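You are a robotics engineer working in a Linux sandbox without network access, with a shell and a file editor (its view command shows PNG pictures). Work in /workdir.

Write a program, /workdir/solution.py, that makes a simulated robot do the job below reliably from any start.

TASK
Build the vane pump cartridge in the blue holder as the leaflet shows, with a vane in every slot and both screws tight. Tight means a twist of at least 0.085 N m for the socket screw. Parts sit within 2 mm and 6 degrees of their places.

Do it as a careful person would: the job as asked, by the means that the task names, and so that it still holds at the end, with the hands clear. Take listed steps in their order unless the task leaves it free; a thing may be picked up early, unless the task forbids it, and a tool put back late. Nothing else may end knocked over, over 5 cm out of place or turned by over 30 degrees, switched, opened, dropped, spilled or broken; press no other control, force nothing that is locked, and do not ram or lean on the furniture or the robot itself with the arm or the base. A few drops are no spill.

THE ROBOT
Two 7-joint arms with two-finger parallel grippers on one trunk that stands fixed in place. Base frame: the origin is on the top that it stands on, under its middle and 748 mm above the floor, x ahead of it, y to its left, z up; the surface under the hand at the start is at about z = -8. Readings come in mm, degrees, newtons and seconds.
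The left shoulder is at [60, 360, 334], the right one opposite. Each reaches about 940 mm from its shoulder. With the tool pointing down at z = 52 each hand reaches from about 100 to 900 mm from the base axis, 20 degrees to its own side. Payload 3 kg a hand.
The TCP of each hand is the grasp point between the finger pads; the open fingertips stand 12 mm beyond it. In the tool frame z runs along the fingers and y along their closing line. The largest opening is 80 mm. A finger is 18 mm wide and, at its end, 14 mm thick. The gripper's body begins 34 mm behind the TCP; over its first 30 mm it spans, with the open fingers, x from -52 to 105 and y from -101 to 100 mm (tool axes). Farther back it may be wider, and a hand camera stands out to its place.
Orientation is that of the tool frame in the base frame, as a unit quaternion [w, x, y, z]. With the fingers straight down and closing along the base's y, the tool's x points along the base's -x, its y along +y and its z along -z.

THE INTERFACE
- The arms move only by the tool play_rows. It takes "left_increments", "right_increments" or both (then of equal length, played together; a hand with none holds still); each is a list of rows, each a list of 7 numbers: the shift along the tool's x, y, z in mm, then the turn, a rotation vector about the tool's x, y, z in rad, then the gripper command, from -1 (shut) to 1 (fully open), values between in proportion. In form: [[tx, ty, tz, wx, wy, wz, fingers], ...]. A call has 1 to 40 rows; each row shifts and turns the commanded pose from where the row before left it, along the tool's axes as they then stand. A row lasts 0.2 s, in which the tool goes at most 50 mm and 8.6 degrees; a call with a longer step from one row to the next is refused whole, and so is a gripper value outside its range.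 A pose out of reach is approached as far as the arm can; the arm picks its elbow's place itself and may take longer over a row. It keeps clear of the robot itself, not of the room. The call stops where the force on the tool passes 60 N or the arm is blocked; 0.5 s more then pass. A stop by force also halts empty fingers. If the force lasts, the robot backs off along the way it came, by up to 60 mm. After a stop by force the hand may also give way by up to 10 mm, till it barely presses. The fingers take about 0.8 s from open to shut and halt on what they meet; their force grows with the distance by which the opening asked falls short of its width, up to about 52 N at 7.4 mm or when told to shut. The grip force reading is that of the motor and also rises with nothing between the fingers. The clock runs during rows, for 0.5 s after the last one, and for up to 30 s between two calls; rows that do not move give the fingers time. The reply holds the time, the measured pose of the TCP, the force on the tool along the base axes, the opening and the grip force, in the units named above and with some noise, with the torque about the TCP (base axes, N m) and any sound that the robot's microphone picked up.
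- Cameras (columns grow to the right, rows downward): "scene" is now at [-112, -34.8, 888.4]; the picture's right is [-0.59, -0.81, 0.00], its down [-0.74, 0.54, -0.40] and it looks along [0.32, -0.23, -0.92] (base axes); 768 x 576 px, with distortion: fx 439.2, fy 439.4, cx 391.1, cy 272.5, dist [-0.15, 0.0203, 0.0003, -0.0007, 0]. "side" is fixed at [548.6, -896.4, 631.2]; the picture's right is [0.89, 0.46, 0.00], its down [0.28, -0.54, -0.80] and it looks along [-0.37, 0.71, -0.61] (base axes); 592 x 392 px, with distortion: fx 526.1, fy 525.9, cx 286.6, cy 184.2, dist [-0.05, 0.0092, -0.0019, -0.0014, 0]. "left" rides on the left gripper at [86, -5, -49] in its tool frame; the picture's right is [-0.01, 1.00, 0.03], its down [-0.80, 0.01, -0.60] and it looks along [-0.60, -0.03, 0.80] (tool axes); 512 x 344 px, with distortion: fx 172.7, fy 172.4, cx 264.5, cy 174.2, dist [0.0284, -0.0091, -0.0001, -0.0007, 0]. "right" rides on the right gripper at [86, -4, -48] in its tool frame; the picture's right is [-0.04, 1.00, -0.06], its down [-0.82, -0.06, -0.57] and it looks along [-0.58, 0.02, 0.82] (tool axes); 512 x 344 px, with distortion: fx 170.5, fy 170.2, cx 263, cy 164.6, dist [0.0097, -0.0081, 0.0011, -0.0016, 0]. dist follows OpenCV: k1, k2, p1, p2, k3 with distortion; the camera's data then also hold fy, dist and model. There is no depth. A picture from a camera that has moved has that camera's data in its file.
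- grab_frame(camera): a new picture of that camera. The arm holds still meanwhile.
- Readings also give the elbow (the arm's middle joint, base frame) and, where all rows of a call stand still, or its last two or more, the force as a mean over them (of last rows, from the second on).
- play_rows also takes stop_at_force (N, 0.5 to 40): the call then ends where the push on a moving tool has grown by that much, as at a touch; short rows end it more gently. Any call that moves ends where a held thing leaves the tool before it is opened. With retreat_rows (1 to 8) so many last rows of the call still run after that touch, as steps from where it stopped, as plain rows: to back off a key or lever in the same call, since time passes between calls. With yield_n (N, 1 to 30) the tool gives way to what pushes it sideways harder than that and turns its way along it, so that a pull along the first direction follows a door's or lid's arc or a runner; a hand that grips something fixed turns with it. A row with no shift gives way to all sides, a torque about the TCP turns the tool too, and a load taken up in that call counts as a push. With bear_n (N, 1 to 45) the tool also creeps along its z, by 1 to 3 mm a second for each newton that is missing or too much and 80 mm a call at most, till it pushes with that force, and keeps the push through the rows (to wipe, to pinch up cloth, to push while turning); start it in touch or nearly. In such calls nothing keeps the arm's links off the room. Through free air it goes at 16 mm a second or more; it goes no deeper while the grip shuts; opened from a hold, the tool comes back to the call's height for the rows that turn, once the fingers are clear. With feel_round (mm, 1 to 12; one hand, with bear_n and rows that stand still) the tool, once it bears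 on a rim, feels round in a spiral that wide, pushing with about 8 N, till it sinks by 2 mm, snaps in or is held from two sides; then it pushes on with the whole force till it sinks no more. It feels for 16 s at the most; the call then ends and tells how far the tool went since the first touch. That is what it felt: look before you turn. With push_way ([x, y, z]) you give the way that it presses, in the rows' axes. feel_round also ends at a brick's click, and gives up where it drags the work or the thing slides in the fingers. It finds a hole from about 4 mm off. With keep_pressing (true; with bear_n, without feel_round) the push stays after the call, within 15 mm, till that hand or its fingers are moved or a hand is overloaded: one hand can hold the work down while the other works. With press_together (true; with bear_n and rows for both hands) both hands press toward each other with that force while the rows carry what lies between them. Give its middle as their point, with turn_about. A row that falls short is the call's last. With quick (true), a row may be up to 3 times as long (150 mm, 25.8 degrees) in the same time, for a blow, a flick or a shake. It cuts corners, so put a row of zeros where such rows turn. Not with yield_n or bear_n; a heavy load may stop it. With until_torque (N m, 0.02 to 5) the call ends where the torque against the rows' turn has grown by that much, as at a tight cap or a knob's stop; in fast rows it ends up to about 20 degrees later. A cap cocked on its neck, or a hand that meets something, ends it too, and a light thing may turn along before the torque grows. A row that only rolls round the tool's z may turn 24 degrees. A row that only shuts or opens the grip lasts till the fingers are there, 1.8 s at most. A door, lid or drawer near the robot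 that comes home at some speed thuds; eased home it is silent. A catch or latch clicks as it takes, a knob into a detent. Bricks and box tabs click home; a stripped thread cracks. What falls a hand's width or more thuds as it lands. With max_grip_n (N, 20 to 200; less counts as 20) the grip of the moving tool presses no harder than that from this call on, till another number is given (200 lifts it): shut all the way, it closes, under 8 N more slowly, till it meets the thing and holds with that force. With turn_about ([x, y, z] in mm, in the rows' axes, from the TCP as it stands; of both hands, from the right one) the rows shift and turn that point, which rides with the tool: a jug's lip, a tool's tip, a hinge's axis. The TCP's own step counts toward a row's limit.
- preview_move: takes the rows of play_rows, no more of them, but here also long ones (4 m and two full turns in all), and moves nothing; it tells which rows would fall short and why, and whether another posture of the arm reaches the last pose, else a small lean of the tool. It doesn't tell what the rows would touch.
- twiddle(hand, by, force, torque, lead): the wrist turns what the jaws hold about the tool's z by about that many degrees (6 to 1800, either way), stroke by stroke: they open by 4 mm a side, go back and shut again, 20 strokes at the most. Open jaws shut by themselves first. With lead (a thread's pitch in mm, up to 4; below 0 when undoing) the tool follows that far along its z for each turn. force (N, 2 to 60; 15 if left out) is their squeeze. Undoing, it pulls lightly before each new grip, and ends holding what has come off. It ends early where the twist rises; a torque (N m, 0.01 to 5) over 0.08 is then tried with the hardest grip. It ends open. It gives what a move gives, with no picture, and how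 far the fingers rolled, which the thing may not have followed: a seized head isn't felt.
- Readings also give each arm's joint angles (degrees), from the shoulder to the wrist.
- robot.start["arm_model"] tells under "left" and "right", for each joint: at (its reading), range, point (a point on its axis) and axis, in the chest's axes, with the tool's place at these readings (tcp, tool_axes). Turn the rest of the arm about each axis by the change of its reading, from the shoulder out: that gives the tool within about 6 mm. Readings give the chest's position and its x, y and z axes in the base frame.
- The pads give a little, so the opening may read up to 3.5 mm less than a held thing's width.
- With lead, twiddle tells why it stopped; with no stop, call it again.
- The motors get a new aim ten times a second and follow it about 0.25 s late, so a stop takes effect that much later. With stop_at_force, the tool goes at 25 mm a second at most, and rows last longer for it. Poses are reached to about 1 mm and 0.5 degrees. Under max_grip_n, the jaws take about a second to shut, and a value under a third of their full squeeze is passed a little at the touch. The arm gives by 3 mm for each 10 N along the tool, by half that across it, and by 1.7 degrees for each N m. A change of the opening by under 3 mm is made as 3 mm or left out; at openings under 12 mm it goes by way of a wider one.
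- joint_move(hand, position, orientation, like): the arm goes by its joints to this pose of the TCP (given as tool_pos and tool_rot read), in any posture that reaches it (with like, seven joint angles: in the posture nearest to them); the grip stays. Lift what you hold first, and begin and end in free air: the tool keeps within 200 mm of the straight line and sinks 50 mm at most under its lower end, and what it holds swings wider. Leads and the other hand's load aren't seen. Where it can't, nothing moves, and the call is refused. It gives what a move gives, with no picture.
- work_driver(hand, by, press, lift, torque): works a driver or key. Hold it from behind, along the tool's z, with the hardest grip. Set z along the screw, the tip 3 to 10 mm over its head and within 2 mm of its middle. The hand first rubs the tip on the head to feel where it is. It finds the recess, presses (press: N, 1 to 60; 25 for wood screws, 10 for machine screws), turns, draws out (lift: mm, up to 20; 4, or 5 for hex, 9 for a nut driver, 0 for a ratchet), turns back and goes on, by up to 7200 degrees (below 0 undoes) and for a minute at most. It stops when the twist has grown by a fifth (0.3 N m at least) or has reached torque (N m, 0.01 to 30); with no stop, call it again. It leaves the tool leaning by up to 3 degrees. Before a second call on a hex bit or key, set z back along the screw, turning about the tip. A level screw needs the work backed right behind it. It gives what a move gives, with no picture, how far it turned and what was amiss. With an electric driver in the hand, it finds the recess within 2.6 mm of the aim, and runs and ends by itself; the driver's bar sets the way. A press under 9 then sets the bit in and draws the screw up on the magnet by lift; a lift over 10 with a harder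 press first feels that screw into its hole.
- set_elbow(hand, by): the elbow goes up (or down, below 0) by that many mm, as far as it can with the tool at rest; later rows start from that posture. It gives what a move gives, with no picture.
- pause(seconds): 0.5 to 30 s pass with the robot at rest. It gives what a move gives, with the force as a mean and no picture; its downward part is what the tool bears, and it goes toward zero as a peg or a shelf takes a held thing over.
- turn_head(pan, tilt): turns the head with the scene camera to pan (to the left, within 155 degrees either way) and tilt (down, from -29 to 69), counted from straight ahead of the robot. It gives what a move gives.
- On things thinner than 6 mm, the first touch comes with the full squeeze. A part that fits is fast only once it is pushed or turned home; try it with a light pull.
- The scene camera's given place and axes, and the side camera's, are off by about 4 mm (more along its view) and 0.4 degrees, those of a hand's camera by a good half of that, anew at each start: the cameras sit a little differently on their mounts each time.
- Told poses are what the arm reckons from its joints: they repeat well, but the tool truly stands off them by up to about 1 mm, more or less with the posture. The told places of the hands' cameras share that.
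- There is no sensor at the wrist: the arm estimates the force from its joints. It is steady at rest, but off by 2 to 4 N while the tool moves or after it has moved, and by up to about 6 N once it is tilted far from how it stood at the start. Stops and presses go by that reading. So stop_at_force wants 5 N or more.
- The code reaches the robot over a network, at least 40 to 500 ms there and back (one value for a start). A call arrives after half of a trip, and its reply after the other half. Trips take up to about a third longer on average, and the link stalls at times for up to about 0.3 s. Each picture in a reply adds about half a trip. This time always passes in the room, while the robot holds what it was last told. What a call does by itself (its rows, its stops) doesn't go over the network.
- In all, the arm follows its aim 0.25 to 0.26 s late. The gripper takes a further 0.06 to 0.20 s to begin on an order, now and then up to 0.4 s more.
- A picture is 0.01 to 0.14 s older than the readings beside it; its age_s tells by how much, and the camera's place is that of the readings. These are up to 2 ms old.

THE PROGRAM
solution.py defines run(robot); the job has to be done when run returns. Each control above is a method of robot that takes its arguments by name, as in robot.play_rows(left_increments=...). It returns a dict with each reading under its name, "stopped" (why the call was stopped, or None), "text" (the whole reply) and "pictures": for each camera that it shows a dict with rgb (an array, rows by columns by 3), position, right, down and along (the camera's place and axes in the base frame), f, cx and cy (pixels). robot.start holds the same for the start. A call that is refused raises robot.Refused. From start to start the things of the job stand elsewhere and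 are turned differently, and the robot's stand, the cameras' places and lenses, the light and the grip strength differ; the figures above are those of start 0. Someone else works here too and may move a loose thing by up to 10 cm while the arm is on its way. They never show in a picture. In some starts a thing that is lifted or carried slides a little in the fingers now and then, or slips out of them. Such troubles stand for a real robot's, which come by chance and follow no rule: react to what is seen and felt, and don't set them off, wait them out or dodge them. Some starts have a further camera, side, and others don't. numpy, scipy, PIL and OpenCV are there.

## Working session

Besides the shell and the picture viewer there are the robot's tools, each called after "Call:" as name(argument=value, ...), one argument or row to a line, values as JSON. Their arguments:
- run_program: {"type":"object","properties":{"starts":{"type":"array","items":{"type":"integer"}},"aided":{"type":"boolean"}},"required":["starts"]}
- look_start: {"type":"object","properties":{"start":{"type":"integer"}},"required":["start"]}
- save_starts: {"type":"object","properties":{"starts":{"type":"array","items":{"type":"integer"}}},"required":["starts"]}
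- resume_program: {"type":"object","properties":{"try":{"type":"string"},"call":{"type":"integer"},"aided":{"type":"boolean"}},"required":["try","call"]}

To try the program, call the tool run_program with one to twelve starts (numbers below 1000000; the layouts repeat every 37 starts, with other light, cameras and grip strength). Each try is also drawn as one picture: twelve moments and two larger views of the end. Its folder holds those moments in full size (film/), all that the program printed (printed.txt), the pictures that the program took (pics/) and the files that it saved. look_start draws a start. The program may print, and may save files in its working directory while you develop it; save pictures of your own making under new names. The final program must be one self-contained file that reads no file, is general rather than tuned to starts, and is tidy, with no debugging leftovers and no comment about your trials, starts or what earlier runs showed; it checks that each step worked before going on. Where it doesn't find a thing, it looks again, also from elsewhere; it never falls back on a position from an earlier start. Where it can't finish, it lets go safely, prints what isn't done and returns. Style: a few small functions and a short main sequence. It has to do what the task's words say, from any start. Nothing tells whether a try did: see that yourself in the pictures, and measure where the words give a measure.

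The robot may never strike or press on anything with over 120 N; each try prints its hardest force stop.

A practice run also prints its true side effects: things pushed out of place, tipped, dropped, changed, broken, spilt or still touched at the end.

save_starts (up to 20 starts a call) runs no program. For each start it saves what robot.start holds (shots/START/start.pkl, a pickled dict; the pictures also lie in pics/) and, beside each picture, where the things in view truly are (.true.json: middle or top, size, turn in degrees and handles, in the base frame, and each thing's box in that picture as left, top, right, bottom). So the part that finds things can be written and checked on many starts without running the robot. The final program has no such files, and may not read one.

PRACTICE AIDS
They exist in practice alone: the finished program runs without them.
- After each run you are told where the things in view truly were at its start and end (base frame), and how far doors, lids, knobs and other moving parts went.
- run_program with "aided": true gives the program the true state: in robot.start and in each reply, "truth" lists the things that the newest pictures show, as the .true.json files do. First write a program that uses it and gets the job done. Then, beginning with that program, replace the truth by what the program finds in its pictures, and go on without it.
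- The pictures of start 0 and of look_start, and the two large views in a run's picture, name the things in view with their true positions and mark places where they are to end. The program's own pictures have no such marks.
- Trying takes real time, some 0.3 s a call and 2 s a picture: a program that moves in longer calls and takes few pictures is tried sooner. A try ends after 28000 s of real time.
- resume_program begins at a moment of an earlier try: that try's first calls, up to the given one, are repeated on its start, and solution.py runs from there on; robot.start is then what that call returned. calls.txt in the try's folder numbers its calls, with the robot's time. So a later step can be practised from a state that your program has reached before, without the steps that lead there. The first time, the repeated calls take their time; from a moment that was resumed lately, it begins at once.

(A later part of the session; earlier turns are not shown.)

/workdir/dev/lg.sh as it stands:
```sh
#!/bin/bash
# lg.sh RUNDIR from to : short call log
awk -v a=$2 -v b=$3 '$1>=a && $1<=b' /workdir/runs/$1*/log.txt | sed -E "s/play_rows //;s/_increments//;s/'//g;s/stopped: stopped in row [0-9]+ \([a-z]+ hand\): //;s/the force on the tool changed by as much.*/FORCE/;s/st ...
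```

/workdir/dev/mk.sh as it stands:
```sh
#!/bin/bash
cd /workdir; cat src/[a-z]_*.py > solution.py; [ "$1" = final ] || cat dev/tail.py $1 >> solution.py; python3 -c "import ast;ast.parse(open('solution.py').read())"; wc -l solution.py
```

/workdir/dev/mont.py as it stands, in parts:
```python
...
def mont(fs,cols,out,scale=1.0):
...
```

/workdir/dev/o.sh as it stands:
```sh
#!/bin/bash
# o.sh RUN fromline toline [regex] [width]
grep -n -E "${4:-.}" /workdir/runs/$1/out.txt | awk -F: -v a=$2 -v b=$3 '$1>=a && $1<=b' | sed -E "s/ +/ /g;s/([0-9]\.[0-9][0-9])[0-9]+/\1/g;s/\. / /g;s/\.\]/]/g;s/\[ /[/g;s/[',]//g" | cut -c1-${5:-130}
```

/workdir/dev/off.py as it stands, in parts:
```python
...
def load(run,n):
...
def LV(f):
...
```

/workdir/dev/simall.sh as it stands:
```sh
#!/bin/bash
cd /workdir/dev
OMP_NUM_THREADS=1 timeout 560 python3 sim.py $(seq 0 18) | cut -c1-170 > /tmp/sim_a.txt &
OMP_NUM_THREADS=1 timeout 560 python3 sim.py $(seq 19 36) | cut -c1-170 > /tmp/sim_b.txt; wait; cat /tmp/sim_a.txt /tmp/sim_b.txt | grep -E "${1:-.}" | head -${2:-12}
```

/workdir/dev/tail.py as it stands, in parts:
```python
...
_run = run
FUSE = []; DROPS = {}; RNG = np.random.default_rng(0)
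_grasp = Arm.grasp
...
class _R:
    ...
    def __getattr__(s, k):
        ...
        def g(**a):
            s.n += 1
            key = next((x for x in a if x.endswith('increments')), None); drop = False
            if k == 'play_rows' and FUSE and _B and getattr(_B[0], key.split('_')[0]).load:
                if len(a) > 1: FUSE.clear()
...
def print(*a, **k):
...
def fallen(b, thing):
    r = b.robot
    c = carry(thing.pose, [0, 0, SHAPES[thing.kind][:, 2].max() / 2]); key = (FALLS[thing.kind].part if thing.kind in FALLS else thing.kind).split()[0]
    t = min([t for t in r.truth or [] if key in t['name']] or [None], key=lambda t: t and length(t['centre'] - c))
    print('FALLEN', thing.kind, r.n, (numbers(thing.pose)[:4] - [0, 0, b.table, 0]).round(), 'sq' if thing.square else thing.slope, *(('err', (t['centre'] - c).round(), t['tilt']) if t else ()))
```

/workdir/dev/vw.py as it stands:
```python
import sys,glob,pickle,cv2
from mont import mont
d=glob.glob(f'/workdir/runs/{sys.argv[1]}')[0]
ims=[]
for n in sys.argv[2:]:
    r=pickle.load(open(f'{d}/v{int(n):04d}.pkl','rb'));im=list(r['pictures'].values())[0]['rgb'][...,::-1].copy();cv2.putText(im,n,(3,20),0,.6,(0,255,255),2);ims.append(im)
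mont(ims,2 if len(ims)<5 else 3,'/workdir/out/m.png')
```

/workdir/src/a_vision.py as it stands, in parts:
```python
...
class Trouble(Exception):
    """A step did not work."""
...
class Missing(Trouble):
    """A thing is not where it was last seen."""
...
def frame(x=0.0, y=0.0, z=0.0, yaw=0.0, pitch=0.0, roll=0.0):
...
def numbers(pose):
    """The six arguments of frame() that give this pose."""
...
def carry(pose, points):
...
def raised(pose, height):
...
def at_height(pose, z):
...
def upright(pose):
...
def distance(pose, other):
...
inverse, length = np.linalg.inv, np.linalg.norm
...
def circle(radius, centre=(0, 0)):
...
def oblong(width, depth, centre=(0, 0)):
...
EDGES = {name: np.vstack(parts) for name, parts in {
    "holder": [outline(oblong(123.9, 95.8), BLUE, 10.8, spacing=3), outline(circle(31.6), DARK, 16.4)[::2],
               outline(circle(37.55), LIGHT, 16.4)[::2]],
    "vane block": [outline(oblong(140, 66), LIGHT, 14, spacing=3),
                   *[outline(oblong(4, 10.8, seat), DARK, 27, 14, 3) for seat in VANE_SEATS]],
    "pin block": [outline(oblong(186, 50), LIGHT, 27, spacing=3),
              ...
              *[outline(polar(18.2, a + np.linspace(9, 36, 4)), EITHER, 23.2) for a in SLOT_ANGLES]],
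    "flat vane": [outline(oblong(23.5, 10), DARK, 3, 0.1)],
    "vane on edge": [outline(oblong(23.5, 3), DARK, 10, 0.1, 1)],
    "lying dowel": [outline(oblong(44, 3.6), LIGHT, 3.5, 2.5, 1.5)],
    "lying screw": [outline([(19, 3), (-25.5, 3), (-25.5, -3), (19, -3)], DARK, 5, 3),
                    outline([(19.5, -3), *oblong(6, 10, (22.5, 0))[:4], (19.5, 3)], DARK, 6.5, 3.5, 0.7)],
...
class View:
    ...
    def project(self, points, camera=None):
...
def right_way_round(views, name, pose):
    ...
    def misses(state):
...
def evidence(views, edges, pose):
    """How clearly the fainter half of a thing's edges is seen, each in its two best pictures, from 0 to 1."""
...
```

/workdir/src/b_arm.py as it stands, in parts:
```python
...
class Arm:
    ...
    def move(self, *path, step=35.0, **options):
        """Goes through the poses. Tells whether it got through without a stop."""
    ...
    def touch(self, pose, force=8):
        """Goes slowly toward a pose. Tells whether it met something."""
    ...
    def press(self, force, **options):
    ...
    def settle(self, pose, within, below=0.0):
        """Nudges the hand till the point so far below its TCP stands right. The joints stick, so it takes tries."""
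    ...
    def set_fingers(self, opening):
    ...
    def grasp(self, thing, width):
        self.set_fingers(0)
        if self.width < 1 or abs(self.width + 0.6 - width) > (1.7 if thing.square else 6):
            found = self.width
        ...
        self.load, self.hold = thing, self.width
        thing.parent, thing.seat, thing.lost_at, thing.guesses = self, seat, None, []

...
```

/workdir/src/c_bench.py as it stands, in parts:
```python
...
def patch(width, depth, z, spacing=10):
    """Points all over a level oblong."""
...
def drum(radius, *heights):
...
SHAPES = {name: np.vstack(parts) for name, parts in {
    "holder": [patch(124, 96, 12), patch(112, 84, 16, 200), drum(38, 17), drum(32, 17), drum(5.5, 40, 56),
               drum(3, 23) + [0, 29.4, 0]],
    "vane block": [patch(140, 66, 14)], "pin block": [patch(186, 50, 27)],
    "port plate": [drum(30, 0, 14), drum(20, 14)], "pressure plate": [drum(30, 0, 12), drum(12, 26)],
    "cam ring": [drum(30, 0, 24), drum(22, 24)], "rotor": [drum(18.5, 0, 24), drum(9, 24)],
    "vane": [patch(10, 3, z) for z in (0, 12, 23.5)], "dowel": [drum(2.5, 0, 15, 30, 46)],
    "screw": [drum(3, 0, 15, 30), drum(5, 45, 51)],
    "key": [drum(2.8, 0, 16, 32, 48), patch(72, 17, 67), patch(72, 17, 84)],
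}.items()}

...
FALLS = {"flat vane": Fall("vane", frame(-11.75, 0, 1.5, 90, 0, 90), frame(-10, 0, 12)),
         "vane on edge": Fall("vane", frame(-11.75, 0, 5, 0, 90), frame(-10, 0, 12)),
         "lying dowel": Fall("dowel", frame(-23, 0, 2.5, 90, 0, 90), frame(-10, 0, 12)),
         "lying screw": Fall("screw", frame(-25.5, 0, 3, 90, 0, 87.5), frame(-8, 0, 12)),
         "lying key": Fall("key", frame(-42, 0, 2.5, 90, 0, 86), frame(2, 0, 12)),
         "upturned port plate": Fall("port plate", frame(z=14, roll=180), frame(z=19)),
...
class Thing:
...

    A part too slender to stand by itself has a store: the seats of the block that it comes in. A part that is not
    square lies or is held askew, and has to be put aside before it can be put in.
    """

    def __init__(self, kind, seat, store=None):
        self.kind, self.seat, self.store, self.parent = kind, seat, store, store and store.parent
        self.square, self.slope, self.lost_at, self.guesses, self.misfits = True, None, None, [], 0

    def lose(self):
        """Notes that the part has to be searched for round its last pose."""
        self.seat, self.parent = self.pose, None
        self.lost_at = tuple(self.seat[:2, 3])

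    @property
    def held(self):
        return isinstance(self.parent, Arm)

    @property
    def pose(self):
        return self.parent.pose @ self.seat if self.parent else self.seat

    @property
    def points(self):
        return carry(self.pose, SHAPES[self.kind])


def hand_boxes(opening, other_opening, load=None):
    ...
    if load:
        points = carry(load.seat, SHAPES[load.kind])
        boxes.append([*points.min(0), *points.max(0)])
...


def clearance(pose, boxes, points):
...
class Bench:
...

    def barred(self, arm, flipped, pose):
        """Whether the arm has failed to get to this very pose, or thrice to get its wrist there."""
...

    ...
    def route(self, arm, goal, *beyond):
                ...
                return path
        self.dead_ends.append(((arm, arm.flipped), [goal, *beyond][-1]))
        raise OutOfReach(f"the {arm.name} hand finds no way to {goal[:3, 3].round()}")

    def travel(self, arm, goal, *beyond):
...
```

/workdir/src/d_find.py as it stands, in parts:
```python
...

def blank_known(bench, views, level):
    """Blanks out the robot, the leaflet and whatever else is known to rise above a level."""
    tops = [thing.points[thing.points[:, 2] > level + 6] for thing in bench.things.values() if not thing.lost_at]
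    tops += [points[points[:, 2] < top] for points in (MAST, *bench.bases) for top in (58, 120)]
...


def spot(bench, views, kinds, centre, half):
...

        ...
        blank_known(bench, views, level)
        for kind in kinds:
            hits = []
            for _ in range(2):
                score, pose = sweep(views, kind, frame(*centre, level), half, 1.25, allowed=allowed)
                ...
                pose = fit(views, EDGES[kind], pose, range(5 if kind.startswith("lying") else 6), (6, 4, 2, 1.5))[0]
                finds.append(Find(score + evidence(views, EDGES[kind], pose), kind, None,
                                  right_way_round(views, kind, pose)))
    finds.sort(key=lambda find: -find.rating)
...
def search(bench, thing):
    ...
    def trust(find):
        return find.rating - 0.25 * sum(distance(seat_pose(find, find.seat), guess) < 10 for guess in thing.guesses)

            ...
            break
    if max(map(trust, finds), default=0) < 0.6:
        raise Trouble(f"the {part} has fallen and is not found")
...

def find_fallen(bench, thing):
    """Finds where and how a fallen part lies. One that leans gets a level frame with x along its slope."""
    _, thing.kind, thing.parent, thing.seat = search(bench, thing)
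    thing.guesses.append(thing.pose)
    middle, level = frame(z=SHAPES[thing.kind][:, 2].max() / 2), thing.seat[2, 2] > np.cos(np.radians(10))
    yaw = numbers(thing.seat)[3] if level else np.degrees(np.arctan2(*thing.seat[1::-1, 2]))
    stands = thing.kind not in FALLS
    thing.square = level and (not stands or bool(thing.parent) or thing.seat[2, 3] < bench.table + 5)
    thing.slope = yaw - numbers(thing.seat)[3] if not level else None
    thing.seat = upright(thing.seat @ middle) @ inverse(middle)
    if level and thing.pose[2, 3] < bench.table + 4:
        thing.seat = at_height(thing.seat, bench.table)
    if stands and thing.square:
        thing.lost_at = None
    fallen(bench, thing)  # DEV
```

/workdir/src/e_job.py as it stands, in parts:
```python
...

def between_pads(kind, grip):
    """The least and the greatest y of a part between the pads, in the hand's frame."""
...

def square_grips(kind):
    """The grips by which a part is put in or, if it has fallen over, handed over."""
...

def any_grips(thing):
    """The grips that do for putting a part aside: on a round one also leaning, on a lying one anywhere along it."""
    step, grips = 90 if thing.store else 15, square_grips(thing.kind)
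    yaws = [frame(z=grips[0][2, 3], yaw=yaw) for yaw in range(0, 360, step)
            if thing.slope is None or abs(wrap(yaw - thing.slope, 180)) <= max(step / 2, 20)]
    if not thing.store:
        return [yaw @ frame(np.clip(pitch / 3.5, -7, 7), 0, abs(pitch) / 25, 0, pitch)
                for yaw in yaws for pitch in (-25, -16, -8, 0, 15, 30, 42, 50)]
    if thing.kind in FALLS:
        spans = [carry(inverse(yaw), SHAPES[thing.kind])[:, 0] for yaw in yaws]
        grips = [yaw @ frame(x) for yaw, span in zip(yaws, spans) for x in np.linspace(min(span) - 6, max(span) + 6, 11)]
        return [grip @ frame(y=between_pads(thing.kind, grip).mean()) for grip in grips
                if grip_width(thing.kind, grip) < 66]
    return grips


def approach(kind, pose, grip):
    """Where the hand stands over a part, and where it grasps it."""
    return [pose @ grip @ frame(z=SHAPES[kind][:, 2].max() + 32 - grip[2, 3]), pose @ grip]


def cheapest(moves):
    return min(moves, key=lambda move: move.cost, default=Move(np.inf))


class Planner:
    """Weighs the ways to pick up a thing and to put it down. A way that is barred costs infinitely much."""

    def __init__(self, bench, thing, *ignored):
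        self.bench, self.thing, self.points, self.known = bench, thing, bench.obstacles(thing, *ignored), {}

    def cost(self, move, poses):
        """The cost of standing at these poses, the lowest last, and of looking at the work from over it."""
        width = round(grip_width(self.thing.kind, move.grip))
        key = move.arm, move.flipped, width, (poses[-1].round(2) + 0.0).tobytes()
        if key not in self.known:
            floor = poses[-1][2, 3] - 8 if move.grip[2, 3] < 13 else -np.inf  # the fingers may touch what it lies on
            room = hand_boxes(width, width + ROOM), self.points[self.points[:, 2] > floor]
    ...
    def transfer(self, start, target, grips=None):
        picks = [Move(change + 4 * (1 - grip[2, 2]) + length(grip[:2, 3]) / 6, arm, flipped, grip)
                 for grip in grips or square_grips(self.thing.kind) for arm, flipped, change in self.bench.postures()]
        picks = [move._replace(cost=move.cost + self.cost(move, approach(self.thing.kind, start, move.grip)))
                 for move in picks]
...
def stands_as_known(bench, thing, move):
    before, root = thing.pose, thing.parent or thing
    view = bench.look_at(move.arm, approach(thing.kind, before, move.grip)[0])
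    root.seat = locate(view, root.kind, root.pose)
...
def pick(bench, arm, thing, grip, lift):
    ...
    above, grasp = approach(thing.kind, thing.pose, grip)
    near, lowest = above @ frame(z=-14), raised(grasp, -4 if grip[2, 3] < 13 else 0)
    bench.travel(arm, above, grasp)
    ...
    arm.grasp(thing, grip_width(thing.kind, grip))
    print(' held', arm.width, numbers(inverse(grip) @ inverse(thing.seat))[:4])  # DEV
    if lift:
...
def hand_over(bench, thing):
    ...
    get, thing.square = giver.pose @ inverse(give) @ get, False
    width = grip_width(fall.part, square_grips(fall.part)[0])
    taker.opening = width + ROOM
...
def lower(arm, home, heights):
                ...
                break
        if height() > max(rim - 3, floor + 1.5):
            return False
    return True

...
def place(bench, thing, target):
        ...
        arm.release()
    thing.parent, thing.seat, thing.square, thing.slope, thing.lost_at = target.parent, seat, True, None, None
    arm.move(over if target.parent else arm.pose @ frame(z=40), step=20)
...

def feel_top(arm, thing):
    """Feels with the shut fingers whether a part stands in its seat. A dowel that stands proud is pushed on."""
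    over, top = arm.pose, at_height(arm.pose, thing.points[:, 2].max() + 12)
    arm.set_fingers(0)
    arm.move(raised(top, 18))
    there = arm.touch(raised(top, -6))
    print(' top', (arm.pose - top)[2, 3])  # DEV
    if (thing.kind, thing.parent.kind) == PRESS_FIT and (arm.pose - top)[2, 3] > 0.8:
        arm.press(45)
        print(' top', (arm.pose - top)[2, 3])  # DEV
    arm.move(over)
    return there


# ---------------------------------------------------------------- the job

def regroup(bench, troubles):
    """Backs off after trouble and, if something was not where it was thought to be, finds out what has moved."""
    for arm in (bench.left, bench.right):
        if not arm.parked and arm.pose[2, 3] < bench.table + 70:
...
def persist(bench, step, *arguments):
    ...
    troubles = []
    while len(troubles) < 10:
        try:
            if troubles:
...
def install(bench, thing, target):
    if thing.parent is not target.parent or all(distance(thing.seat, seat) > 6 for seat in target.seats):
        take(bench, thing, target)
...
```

```bash
cd /workdir
dev/o.sh 039_start5 31 35; dev/lg.sh 039_start5 135 141; dev/o.sh 039_start1 25 400 'trouble|FALLEN|taken|INHAND|HEARD|GIVE' 100 | head -60; cd dev; cat > f5.py <<'E'
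from off import *
from mont import mont
v=LV(glob.glob('/workdir/runs/039_start5/v0133.pkl')[0]);H=v.r['things']['holder']
g=carry(H,np.stack(np.meshgrid(np.linspace(-70,70,421),np.linspace(60,-60,361),[16]),-1)[:,:,0])
p=v.project(g).astype(np.float32);im=cv2.remap(v.rgb[...,::-1],p[...,0],p[...,1],cv2.INTER_CUBIC)
for x,y in product((-56,56),(-42,42)): cv2.circle(im,(210+3*x,180-3*y),2,(0,0,255),-1)
mont([im],1,'/workdir/out/m.png')
E
python3 f5.py
```

```text
31:#112#115#118#121 spot (1.6 lying dowel 303 -201 15 -10 -1 0) (1.3 lying dowel 301 -195 25 -13 7 0) (0.81 lying dowel 393 -244 1
32:#124#127#130#133 spot (1.69 lying dowel 304 -201 14 -10 -1 0) (0.74 lying dowel 326 -206 14 -11 2 0) (0.67 lying dowel 305 -193
33:FALLEN lying dowel 133 [304 -201 14 -10] sq err [0 0 -1] 90
34:plan lying dowel 4.6 (left False [10.0 -0.0 180.0 0.0])
35:trouble: the fingers met something on their way to the lying dowel
135 207.9 {left: 11} [313.2, -203.5, 47.4] [1.1, 0.1, 1.2] 16.6 {} 
136 209.2 {left: 3} [314.0, -202.6, 33.7] [2.3, -0.9, -0.1] 16.6 {} 
137 210.8 {left: 4, saf: 10} [313.2, -204.3, 26.5] [1.5, -3.2, -1.0] 16.5 {stopped: "stopped in row 4 (left hand): FORCE
138 212.4 {left: 4} [313.3, -203.2, 62.6] [2.0, -1.4, -1.4] 16.6 {} 
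139 None preview_move {left: 24} ok
140 218.1 {left: 24} [296.9, -161.9, 111.5] [2.5, 0.0, -1.1] 79.5 {} 
141 None grab_frame {camera: left} {taken: } 
31:trouble: the dowel slipped out of the fingers
34:FALLEN lying dowel 130 [393 -229 0 -31] sq err [-0 0 1] 90
38: taken 4.0 [0.2 -0.2 -43.4 -0 -0.2 -0.2]
41: INHAND [-0.4 -0.5 0.9] 0
53: INHAND [-1.3 -0.8 0.5] 0
60: #218 HEARD thud
61:trouble: the cam ring slipped out of the fingers
64:FALLEN cam ring 242 [383 -22 0 83] sq err [0 -0 1] 0
70: INHAND [-1.1 -0.2 0.8] 0
77:trouble: the vane slipped out of the fingers
80:FALLEN flat vane 308 [226 -249 4 28] 89.88 err [-1 0 1] 90
82:trouble: no hand can take the flat vane
86:FALLEN flat vane 350 [226 -249 4 29] 89.95 err [-1 0 1] 90
88:trouble: no hand can take the flat vane
114:FALLEN flat vane 681 [232 76 25 -48] sq err [-7 -325 -21] 90
116:trouble: the fingers closed to 0.0 mm on the flat vane
142:FALLEN flat vane 1001 [226 -249 4 28] 89.85 err [-1 -0 1] 90
144:trouble: no hand can take the flat vane
170:FALLEN flat vane 1313 [269 -310 12 -62] sq err [-1 -43 3] 0
172:trouble: the fingers closed to 0.0 mm on the flat vane
197:FALLEN flat vane 1625 [370 -215 8 7] 90.42 err [-145 -34 -4] 90
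199:trouble: the fingers closed to 9.8 mm on the flat vane
226:FALLEN flat vane 1965 [265 89 8 -61] 90.47 err [-40 -338 -4] 90
228:trouble: the fingers closed to 0.0 mm on the flat vane
255:FALLEN vane on edge 2309 [250 71 28 75] -129.42 err [-25 -320 -27] 90
257:trouble: the fingers closed to 0.0 mm on the vane on edge
283:FALLEN flat vane 2618 [256 -403 22 9] 92.36 err [-6 -2 -6] 0
285:trouble: the fingers closed to 0.0 mm on the flat vane
286:GIVEUP vane 5
289:trouble: no hand can take the vane
292:trouble: no hand can take the vane
295:trouble: no hand can take the vane
300:trouble: the vane slipped out of the fingers
303:FALLEN flat vane 2683 [274 -290 0 -27] sq err [-1 -0 1] 90
307: taken 1.8 [0.2 0.3 -27.1 0.1 0.5 0.3]
310: INHAND [-0.9 -0.7 0.6] 0
318: INHAND [-1.1 0.5 0.5] 0
319:trouble: the vane slipped out of the fingers
322:FALLEN flat vane 2763 [226 -249 4 28] 89.65 err [-1 0 1] 90
324:trouble: no hand can take the flat vane
329:FALLEN vane on edge 2817 [225 -249 0 29] sq err [-0 -0 1] 90
333: taken 1.8 [0 -0.2 -26.9 -179.9 0.3 -0 ]
336: INHAND [0.7 -0.4 0.4] 0
342:trouble: the pressure plate slipped out of the fingers
345:FALLEN pressure plate 2888 [261 58 0 -67] sq err [1 -0 1] 0
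351: INHAND [-0.5 -0.4 1.1] 0
358: #2927 HEARD thud
359:trouble: the screw slipped out of the fingers
362:FALLEN lying screw 2957 [333 -7 0 -72] sq err [-0 -0 -1] 87
364:trouble: the fingers closed to 2.8 mm on the lying screw
367:FALLEN lying screw 2993 [334 -7 0 -72] sq err [-1 -0 -1] 87
369:trouble: the fingers closed to 3.0 mm on the lying screw
373:FALLEN lying screw 3036 [333 -7 0 -72] sq err [-0 -0 -1] 87
375:trouble: the fingers closed to 2.8 mm on the lying screw
391:FALLEN lying screw 3237 [333 -7 0 -71] sq err [0 0 -1] 87
393:trouble: the fingers closed to 3.0 mm on the lying screw
```

View /workdir/out/m.png

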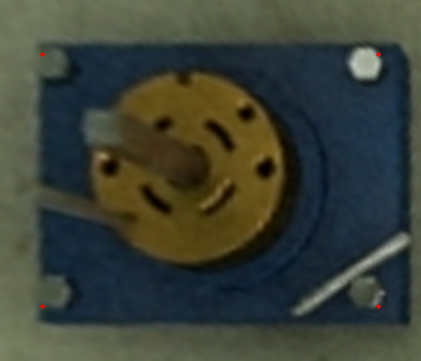

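```bash
cd /workdir; dev/o.sh 039_start5 109 110 . 170; dev/o.sh 039_start1 78 79 . 170;  dev/o.sh 039_start1 394 700 'trouble|FALLEN|taken|INHAND|HEARD|GIVE|EXC' 100 | tail -7; ls runs/039_start1/s03*; cd dev; cat > f6.py <<'E'
from off import *
b=load('039_start1',308);t=[t for t in b.things.values() if t.lost_at][0]
print(t.kind,t.slope,len(any_grips(t)),[numbers(s)[:2] for s in free_spots(b,t).seats[::8]])
P=Planner(b,t)
print([round(P.cost(Move(0,a,False,g),approach(t.kind,t.pose,g)),1) for g in any_grips(t)[::3] for a in (b.left,b.right)])
mid=Target(None, turns([frame(300, -100, 300)], 45), (0,))
print([numbers(s)[:4] for s in stopovers(b,t,mid).seats][:5])
E
python3 f6.py
```

```text
109:#650#653#656#659 spot (0.45 upturned cam ring 282 -156 51 86 -2 -1) (0.39 upturned cam ring 207 -82 13 -87 2 3) (0.37 cam ring 197 -66 14 -40 -2 2)
110:#663#666#669#673 spot
78:#283#286#290#294 spot (1.35 flat vane 226 -246 8 26 12 52) (1.19 vane on edge 225 -249 0 29 -1 0) (1.12 flat vane 269 -352 20 -95 7 -16)
79:#298#301#304#308 spot (1.48 flat vane 226 -250 5 28 1 -81) (1.24 vane on edge 225 -249 -1 29 -1 9) (0.41 flat vane 209 -257 0 5 0 6)
532:trouble: the fingers closed to 0.0 mm on the key
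536:trouble: the fingers closed to 0.0 mm on the key
540:trouble: the fingers closed to 0.0 mm on the key
544:trouble: the fingers closed to 0.0 mm on the key
548:trouble: the fingers closed to 0.0 mm on the key
552:trouble: the fingers closed to 0.0 mm on the key
553:EXC persist:1331 < _run:1582 < run:1513 Trouble(Missing(the fingers closed to 0.0 mm on the key)
runs/039_start1/s0308.pkl
runs/039_start1/s0350.pkl
flat vane 89.88655646406426 22 [array([445., -75.]), array([ 170., -125.]), array([270., -25.]), array([ 195., -100.])]
[inf, inf, inf, inf, inf, inf, inf, inf, inf, inf, inf, inf, inf, inf, inf, inf]
[array([445., -75.,  -3.,   0.]), array([445., -75.,  -3.,  45.]), array([445., -75.,  -3.,  90.]), array([445., -75.,  -3., 135.]), array([445., -75.,  -3., 180.])]
```

```bash
cd /workdir; dev/o.sh 039_start1 480 520 'key' 150 | head -8; cd dev; cat >> f6.py <<'E'
g=any_grips(t)[5];print(numbers(g),grip_width(t.kind,g))
for k,o in b.things.items():
    c=clearance(t.pose@g,hand_boxes(23,35),o.points)
    if c<15:print(k,c,numbers(o.pose))
E
python3 f6.py | tail -4
```

```text
490:plan key 1.1 (right False [0.0 0.0 0.0 0.0])
493:trouble: the key slipped out of the fingers
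494:#4307#4311#4314#4317 spot (1.09 lying key 242 -305 10 87 12 0) (0.8 lying key 241 -305 10 86 14 0) (0.59 lying key 245 -237 2 -94 1 0)
495:#4324#4327#4331#4335 spot (1.24 lying key 243 -305 11 87 13 0) (0.91 lying key 243 -305 13 87 17 0) (0.34 lying key 258 -306 7 87 9 0)
496:FALLEN lying key 4335 [243 -303 11 87] 0.0 err [-1 -1 -3] 101
497:plan lying key inf False
498:trouble: no hand can take the lying key
499:#4338#4341#4344#4348 spot (1.23 lying key 242 -306 10 87 13 0) (0.87 lying key 242 -306 11 87 14 0) (0.6 lying key 246 -239 -3 -93 -8 0)
[-0. -0. 12. 90.  0.  0.] 23.500000000000004
cam ring -0.3355810432119739 [ 327.7 -158.4   23.    97.     0.     0. ]
rotor 10.453130808489036 [ 328.3 -158.8   23.    97.1    0.     0. ]
vane 5 -0.2500000000000284 [ 225.7 -249.     0.7   28.     0.     0. ]
```

```bash
cd /workdir; dev/o.sh 039_start1 505 531 'FALLEN|trouble' 100 | head; cd dev; python3 vw.py 039_start1 4324 4331;
```

```text
507:FALLEN lying key 4450 [243 -303 11 87] 0.0
509:trouble: no hand can take the lying key
518:FALLEN lying key 4560 [243 -303 11 87] 0.0
520:trouble: no hand can take the lying key
529:FALLEN key 4667 [436 -318 5 167] sq
```

View /workdir/out/m.png

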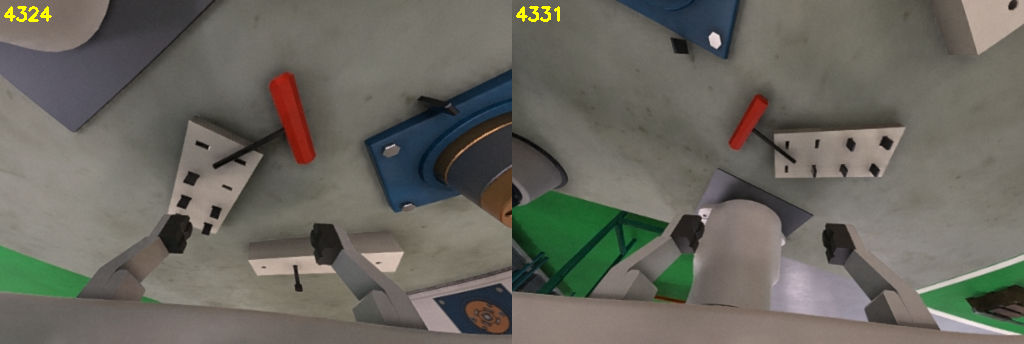

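```bash
cd /workdir && python3 - <<'E'
import re
def edit(p,*pairs):
    s=open(p).read()
    for a,b in pairs:
        if isinstance(a,tuple):
            i=s.index(a[0]);j=s.index(a[1],i) if a[1] else len(s);s=s[:i]+b+s[j:]
        else:
            assert a in s,a
            s=s.replace(a,b)
    open(p,'w').write(s)
open('dev/ed.py','w').write('''def edit(p,*pairs):
    p='/workdir/'+p;s=open(p).read()
    for a,b in pairs:
        if isinstance(a,tuple):
            i=s.index(a[0]);j=s.index(a[1],i) if a[1] else len(s);s=s[:i]+b+s[j:]
        else:
            assert a in s,a
            s=s.replace(a,b)
    open(p,'w').write(s)
''')
edit('src/a_vision.py',("LIGHT, 3.5, 2.5, 1.5","LIGHT, 4.5, 3.5, 1.5"),("DARK, 3, 0.1)","DARK, 3.5, 1)"),
 ("[(19, 3), (-25.5, 3), (-25.5, -3), (19, -3)]","[(19, 2.6), (-25.5, 2.6), (-25.5, -2.6), (19, -2.6)]"))
edit('src/b_arm.py',("if self.width < 1 or abs(self.width + 0.6 - width) > (1.7 if thing.square else 6):",
 "if not (1 < self.width < width + 5 if thing.lost_at else max(1, width - 2.3) < self.width < width + 1.1):"))
edit('src/c_bench.py',
 ('''patch(112, 84, 16, 200), drum(38, 17), drum(32, 17), drum(5.5, 40, 56),
               drum(3, 23) + [0, 29.4, 0]],''','''drum(38, 17), drum(32, 17), drum(5.5, 28, 42, 56), drum(3, 23) + [0, 29.4, 0],
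               *[drum(6, 17) + [x, y, 0] for x, y in oblong(104, 76)[:4]]],'''),
 (('    "vane": [patch','}.items()}'),'''    "vane": [patch(10, 3, z) for z in np.linspace(0, 23.5, 6)], "dowel": [drum(2.5, *np.linspace(0, 46, 10))],
    "screw": [drum(2.2, *range(0, 45, 5)), drum(5, 45, 51)],
    "key": [drum(2.5, *range(0, 66, 5)), *[patch(72, 17, z) for z in (67, 75, 84)]],
'''),
 ('''square lies or is held askew, and has to be put aside before it can be put in.
''','''square lies or is held askew, and has to be put aside before it can be put in. A pose is always level; the lean
    tells how a part truly lies in it.
'''),
 ("self.square, self.slope, self.lost_at, self.guesses, self.misfits = True, None, None, [], 0","self.square, self.lean, self.lost_at, self.misses, self.misfits = True, frame(), None, [], 0"),
 ("self.seat, self.parent = self.pose, None","self.seat, self.parent = upright(self.pose), None"),
 ('''    @property
    def points(self):
        return carry(self.pose, SHAPES[self.kind])''','''    @property
    def lying(self):
        return bool(self.store) and self.kind in FALLS

    @property
    def shape(self):
        return carry(self.lean, SHAPES[self.kind])

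    @property
    def points(self):
        return carry(self.pose, self.shape)'''),
 ("carry(load.seat, SHAPES[load.kind])","carry(load.seat, load.shape)"),
 (("        self.dead_ends.append(((arm, arm.flipped), [goal","        raise OutOfReach"),"        self.bar(arm, [goal, *beyond][-1])\n"),
 ("    def barred(",'''    def bar(self, arm, pose):
        self.dead_ends.append(((arm, arm.flipped), pose))

    def barred('''))
edit('src/b_arm.py',("thing.guesses","thing.misses"))
edit('src/d_find.py',
 ('''        blank_known(bench, views, level)
        for kind in kinds:
''','''        for kind in kinds:
            blank_known(bench, views, level, max(6, np.median(EDGES[kind][:, 5]) + 2))
'''),
 ('''def blank_known(bench, views, level):
    """Blanks out the robot, the leaflet and whatever else is known to rise above a level."""''','''def blank_known(bench, views, level, rise):
    """Blanks out the robot, the leaflet and whatever else is known to rise so far above a level."""'''),("> level + 6]","> level + rise]"),
 ('''                finds.append(Find(score + evidence(views, EDGES[kind], pose), kind, None,
                                  right_way_round(views, kind, pose)))''','''                rating = score + evidence(views, EDGES[kind], pose) - 2 * (1 - pose[2, 2]) ** 2
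                finds.append(Find(rating, kind, None, right_way_round(views, kind, pose)))'''),
 ("guess) < 10 for guess in thing.guesses)","miss) < 25 for miss in thing.misses)"),("find.rating - 0.25 *","find.rating - 0.15 *"),
 ("default=0) < 0.6:","default=0) < 0.8:"),
 (('def find_fallen(',None),'''def find_fallen(bench, thing):
    """Finds where and how a fallen part lies. It is no longer lost if it stands on the table or in a seat."""
    _, thing.kind, thing.parent, found = search(bench, thing)
    level = found[2, 2] > np.cos(np.radians(9))
    heights = carry(found, SHAPES[thing.kind])[:, 2]
    foot = heights.mean() - SHAPES[thing.kind][:, 2].mean() if level else heights.min()
    on_table = not thing.parent and foot < bench.table + 4
    middle = carry(found, [0, 0, SHAPES[thing.kind][:, 2].max() / 2])
    thing.seat = frame(*middle[:2], bench.table if on_table else foot, numbers(found)[3])
    thing.lean = frame() if level else inverse(thing.seat) @ found
    thing.square = level and (thing.kind in FALLS or on_table or bool(thing.parent))
    if thing.square and thing.kind not in FALLS:
        thing.lost_at = None
    fallen(bench, thing)  # DEV
'''))
edit('src/e_job.py',
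 (('def between_pads(','def square_grips('),'''def between_pads(shape, grip):
    """The points of a part that lie between the pads, in the hand's frame."""
    points = carry(inverse(grip), shape)
    return points[(abs(points[:, 0]) < 11) & (points[:, 2] > -15)]


def grip_width(shape, grip):
    return np.ptp(between_pads(shape, grip)[:, 1])


'''),
 (('def any_grips(','def cheapest('),'''def any_grips(thing):
    """The grips that do for putting a part aside: on a round one also leaning, on a lying one anywhere along it."""
    grips = square_grips(thing.kind)
    if not thing.store:
        height = grips[0][2, 3] + (thing.shape[:, 2].max() - SHAPES[thing.kind][:, 2].max()) / 2
        return [turn @ frame(np.clip(pitch / 3.5, -7, 7), 0, height + abs(pitch) / 25, 0, pitch)
                for turn in turns([frame()], 15) if abs(turn[:, 1] @ thing.lean[:, 2]) < 0.2
                for pitch in (-25, -16, -8, 0, 15, 30, 42, 50)]
    if not thing.lying:
        return grips
    grips = []
    for turn in turns([frame()], 30):
        span = carry(inverse(turn), thing.shape)[:, 0]
        for x in np.linspace(min(span) - 6, max(span) + 6, 9 * any(abs(turn[:, 1] @ thing.lean[:, :2]) > [0.9, 0.75])):
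            _, y, z = between_pads(thing.shape, turn @ frame(x)).T
            if np.ptp(y) < 66:
                grips.append(turn @ frame(x, (min(y) + max(y)) / 2, min(z) + 12))
    return grips


def awkwardness(thing, grip):
    """The cost of a grip that leans, lies off the part's middle or closes askew on a lying part."""
    skew = 1 - abs(grip[:, 1] @ thing.lean[:, :2]).max()
    return 4 * (1 - grip[2, 2]) + length(grip[:2, 3] - thing.shape.mean(0)[:2]) / 6 + 15 * skew * thing.lying


def approach(thing, pose, grip):
    """Where the hand stands over a part, and where it grasps it."""
    return [pose @ grip @ frame(z=thing.shape[:, 2].max() + 32 - grip[2, 3]), pose @ grip]


'''),
 ("grip_width(self.thing.kind,","grip_width(self.thing.shape,"),("grip_width(thing.kind,","grip_width(thing.shape,"),
 ("grip_width(fall.part,","grip_width(SHAPES[fall.part],"),("approach(self.thing.kind,","approach(self.thing,"),("approach(thing.kind,","approach(thing,"),
 ("poses[-1][2, 3] - 8 if move.grip[2, 3] < 13 else","poses[-1][2, 3] - 9.5 if self.thing.lying else"),
 ("change + 4 * (1 - grip[2, 2]) + length(grip[:2, 3]) / 6,","change + awkwardness(self.thing, grip),"),
 (("    near, lowest = above","    print(' held'"),'''    near, lowest = above @ frame(z=-14), raised(grasp, -4 * thing.lying)
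    bench.travel(arm, above, grasp)
    arm.move(near, near, near)
    arm.settle(near, 1.0)
    try:
        if not arm.touch(lowest, 10):
            arm.settle(lowest, 0.8)
        elif (arm.pose - grasp)[2, 3] > (2.5 if thing.store else 5):
            raise Missing(f"the fingers met something on their way to the {thing.kind}")
        elif thing.lying:
            thing.seat = raised(thing.seat, (arm.pose - grasp)[2, 3])
        arm.grasp(thing, grip_width(thing.shape, grip))
    except Missing:
        thing.misses.append(thing.pose)
        if thing.lost_at:
            bench.bar(arm, grasp)
        elif len(thing.misses) > 1:
            thing.lose()
        raise
'''),
 ("thing.parent, thing.seat, thing.square, thing.slope, thing.lost_at = target.parent, seat, True, None, None","thing.parent, thing.seat, thing.square, thing.lost_at = target.parent, seat, True, None"),
 ('''        if height() > max(rim - 3, floor + 1.5):
            return False
    return True''','''        if height() > max(rim - 3, floor + 1.5):
            return False
    return height() < heights[-1] + 4.5'''),
 (("def feel_top(","# ---------------------------------------------------------------- the job"),'''def feel_top(arm, thing):
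    """Feels with the shut fingers whether a part stands in its seat. A dowel that stands proud is pushed on."""
    over, top = arm.pose, at_height(arm.pose, thing.points[:, 2].max() + 12)
    press_fit = (thing.kind, thing.parent.kind) == PRESS_FIT
    arm.set_fingers(0)
    arm.move(raised(top, 18))
    there = arm.touch(raised(top, -6))
    print(' top', (arm.pose - top)[2, 3])  # DEV
    if press_fit and (arm.pose - top)[2, 3] > 0.8:
        arm.press(45)
    proud = (arm.pose - top)[2, 3]
    arm.move(over)
    if press_fit and proud > 3:
        thing.seat = raised(thing.seat, proud)
        raise Trouble("a dowel does not go all the way in")
    return there and proud > -8


'''),
 ("    while len(troubles) < 10:\n","    while len(troubles) < 10 and all(list(map(str, troubles)).count(str(last)) < 4 for last in troubles[-1:]):\n"),
 ("distance(thing.seat, seat) > 6 for seat in target.seats","distance(thing.seat, seat) > 3 for seat in target.seats"))
edit('dev/tail.py',("c = carry(thing.pose, [0, 0, SHAPES[thing.kind][:, 2].max() / 2]); key = (FALLS","c = carry(thing.pose, [0, 0, thing.shape[:, 2].max() / 2]); key = (FALLS"),("else thing.slope","else numbers(thing.lean)[4:].round()"),
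 ("            s.n += 1\n","            s.n += 1\n            if time.time() - T0 > LIMIT: raise SystemError('dev time limit')\n"),("FUSE = [];","T0 = time.time(); LIMIT = 6000; FUSE = [];"))
E
sed -i '1i LIMIT = 2400' dev/x1.py; dev/simall.sh 'FAIL|trouble'; cd dev; cat > f6.py <<'E'
from off import *
for n,P in ((308,None),(4335,frame(243,-305,11-3,87,13))):
    b=load('039_start1',n);t=[t for t in b.things.values() if t.lost_at][-1]
    if P is None: t.kind='vane on edge';t.seat=at_height(t.seat,b.table)
    else: t.seat=at_height(upright(P),b.table);t.lean=inverse(t.seat)@P
    mid=Target(None, turns([frame(300, -100, 300)], 45), (0,));t0=time.time()
    m=Planner(b,t).transfer(t.pose,stopovers(b,t,mid),any_grips(t));print(t.kind,len(any_grips(t)),m.cost,m.grip is not None and numbers(m.grip),time.time()-t0)
E
python3 f6.py
```

```text
12 8s LLLL!caLLLLRRRRRRRLLRLR max (8.2, 'vane') trouble: the left hand finds no way to [220. -43.  39.]
vane on edge 72 4.748680954287495 [  8.9  -0.   12.  180.    0.    0. ] 0.30907750129699707
lying key 58 7.4282234177960245 [  21.2  -16.9   13.4 -150.     0.     0. ] 0.2533104419708252
```

```bash
cd /workdir; dev/mk.sh dev/x1.py
```

```text
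1620 solution.py
```

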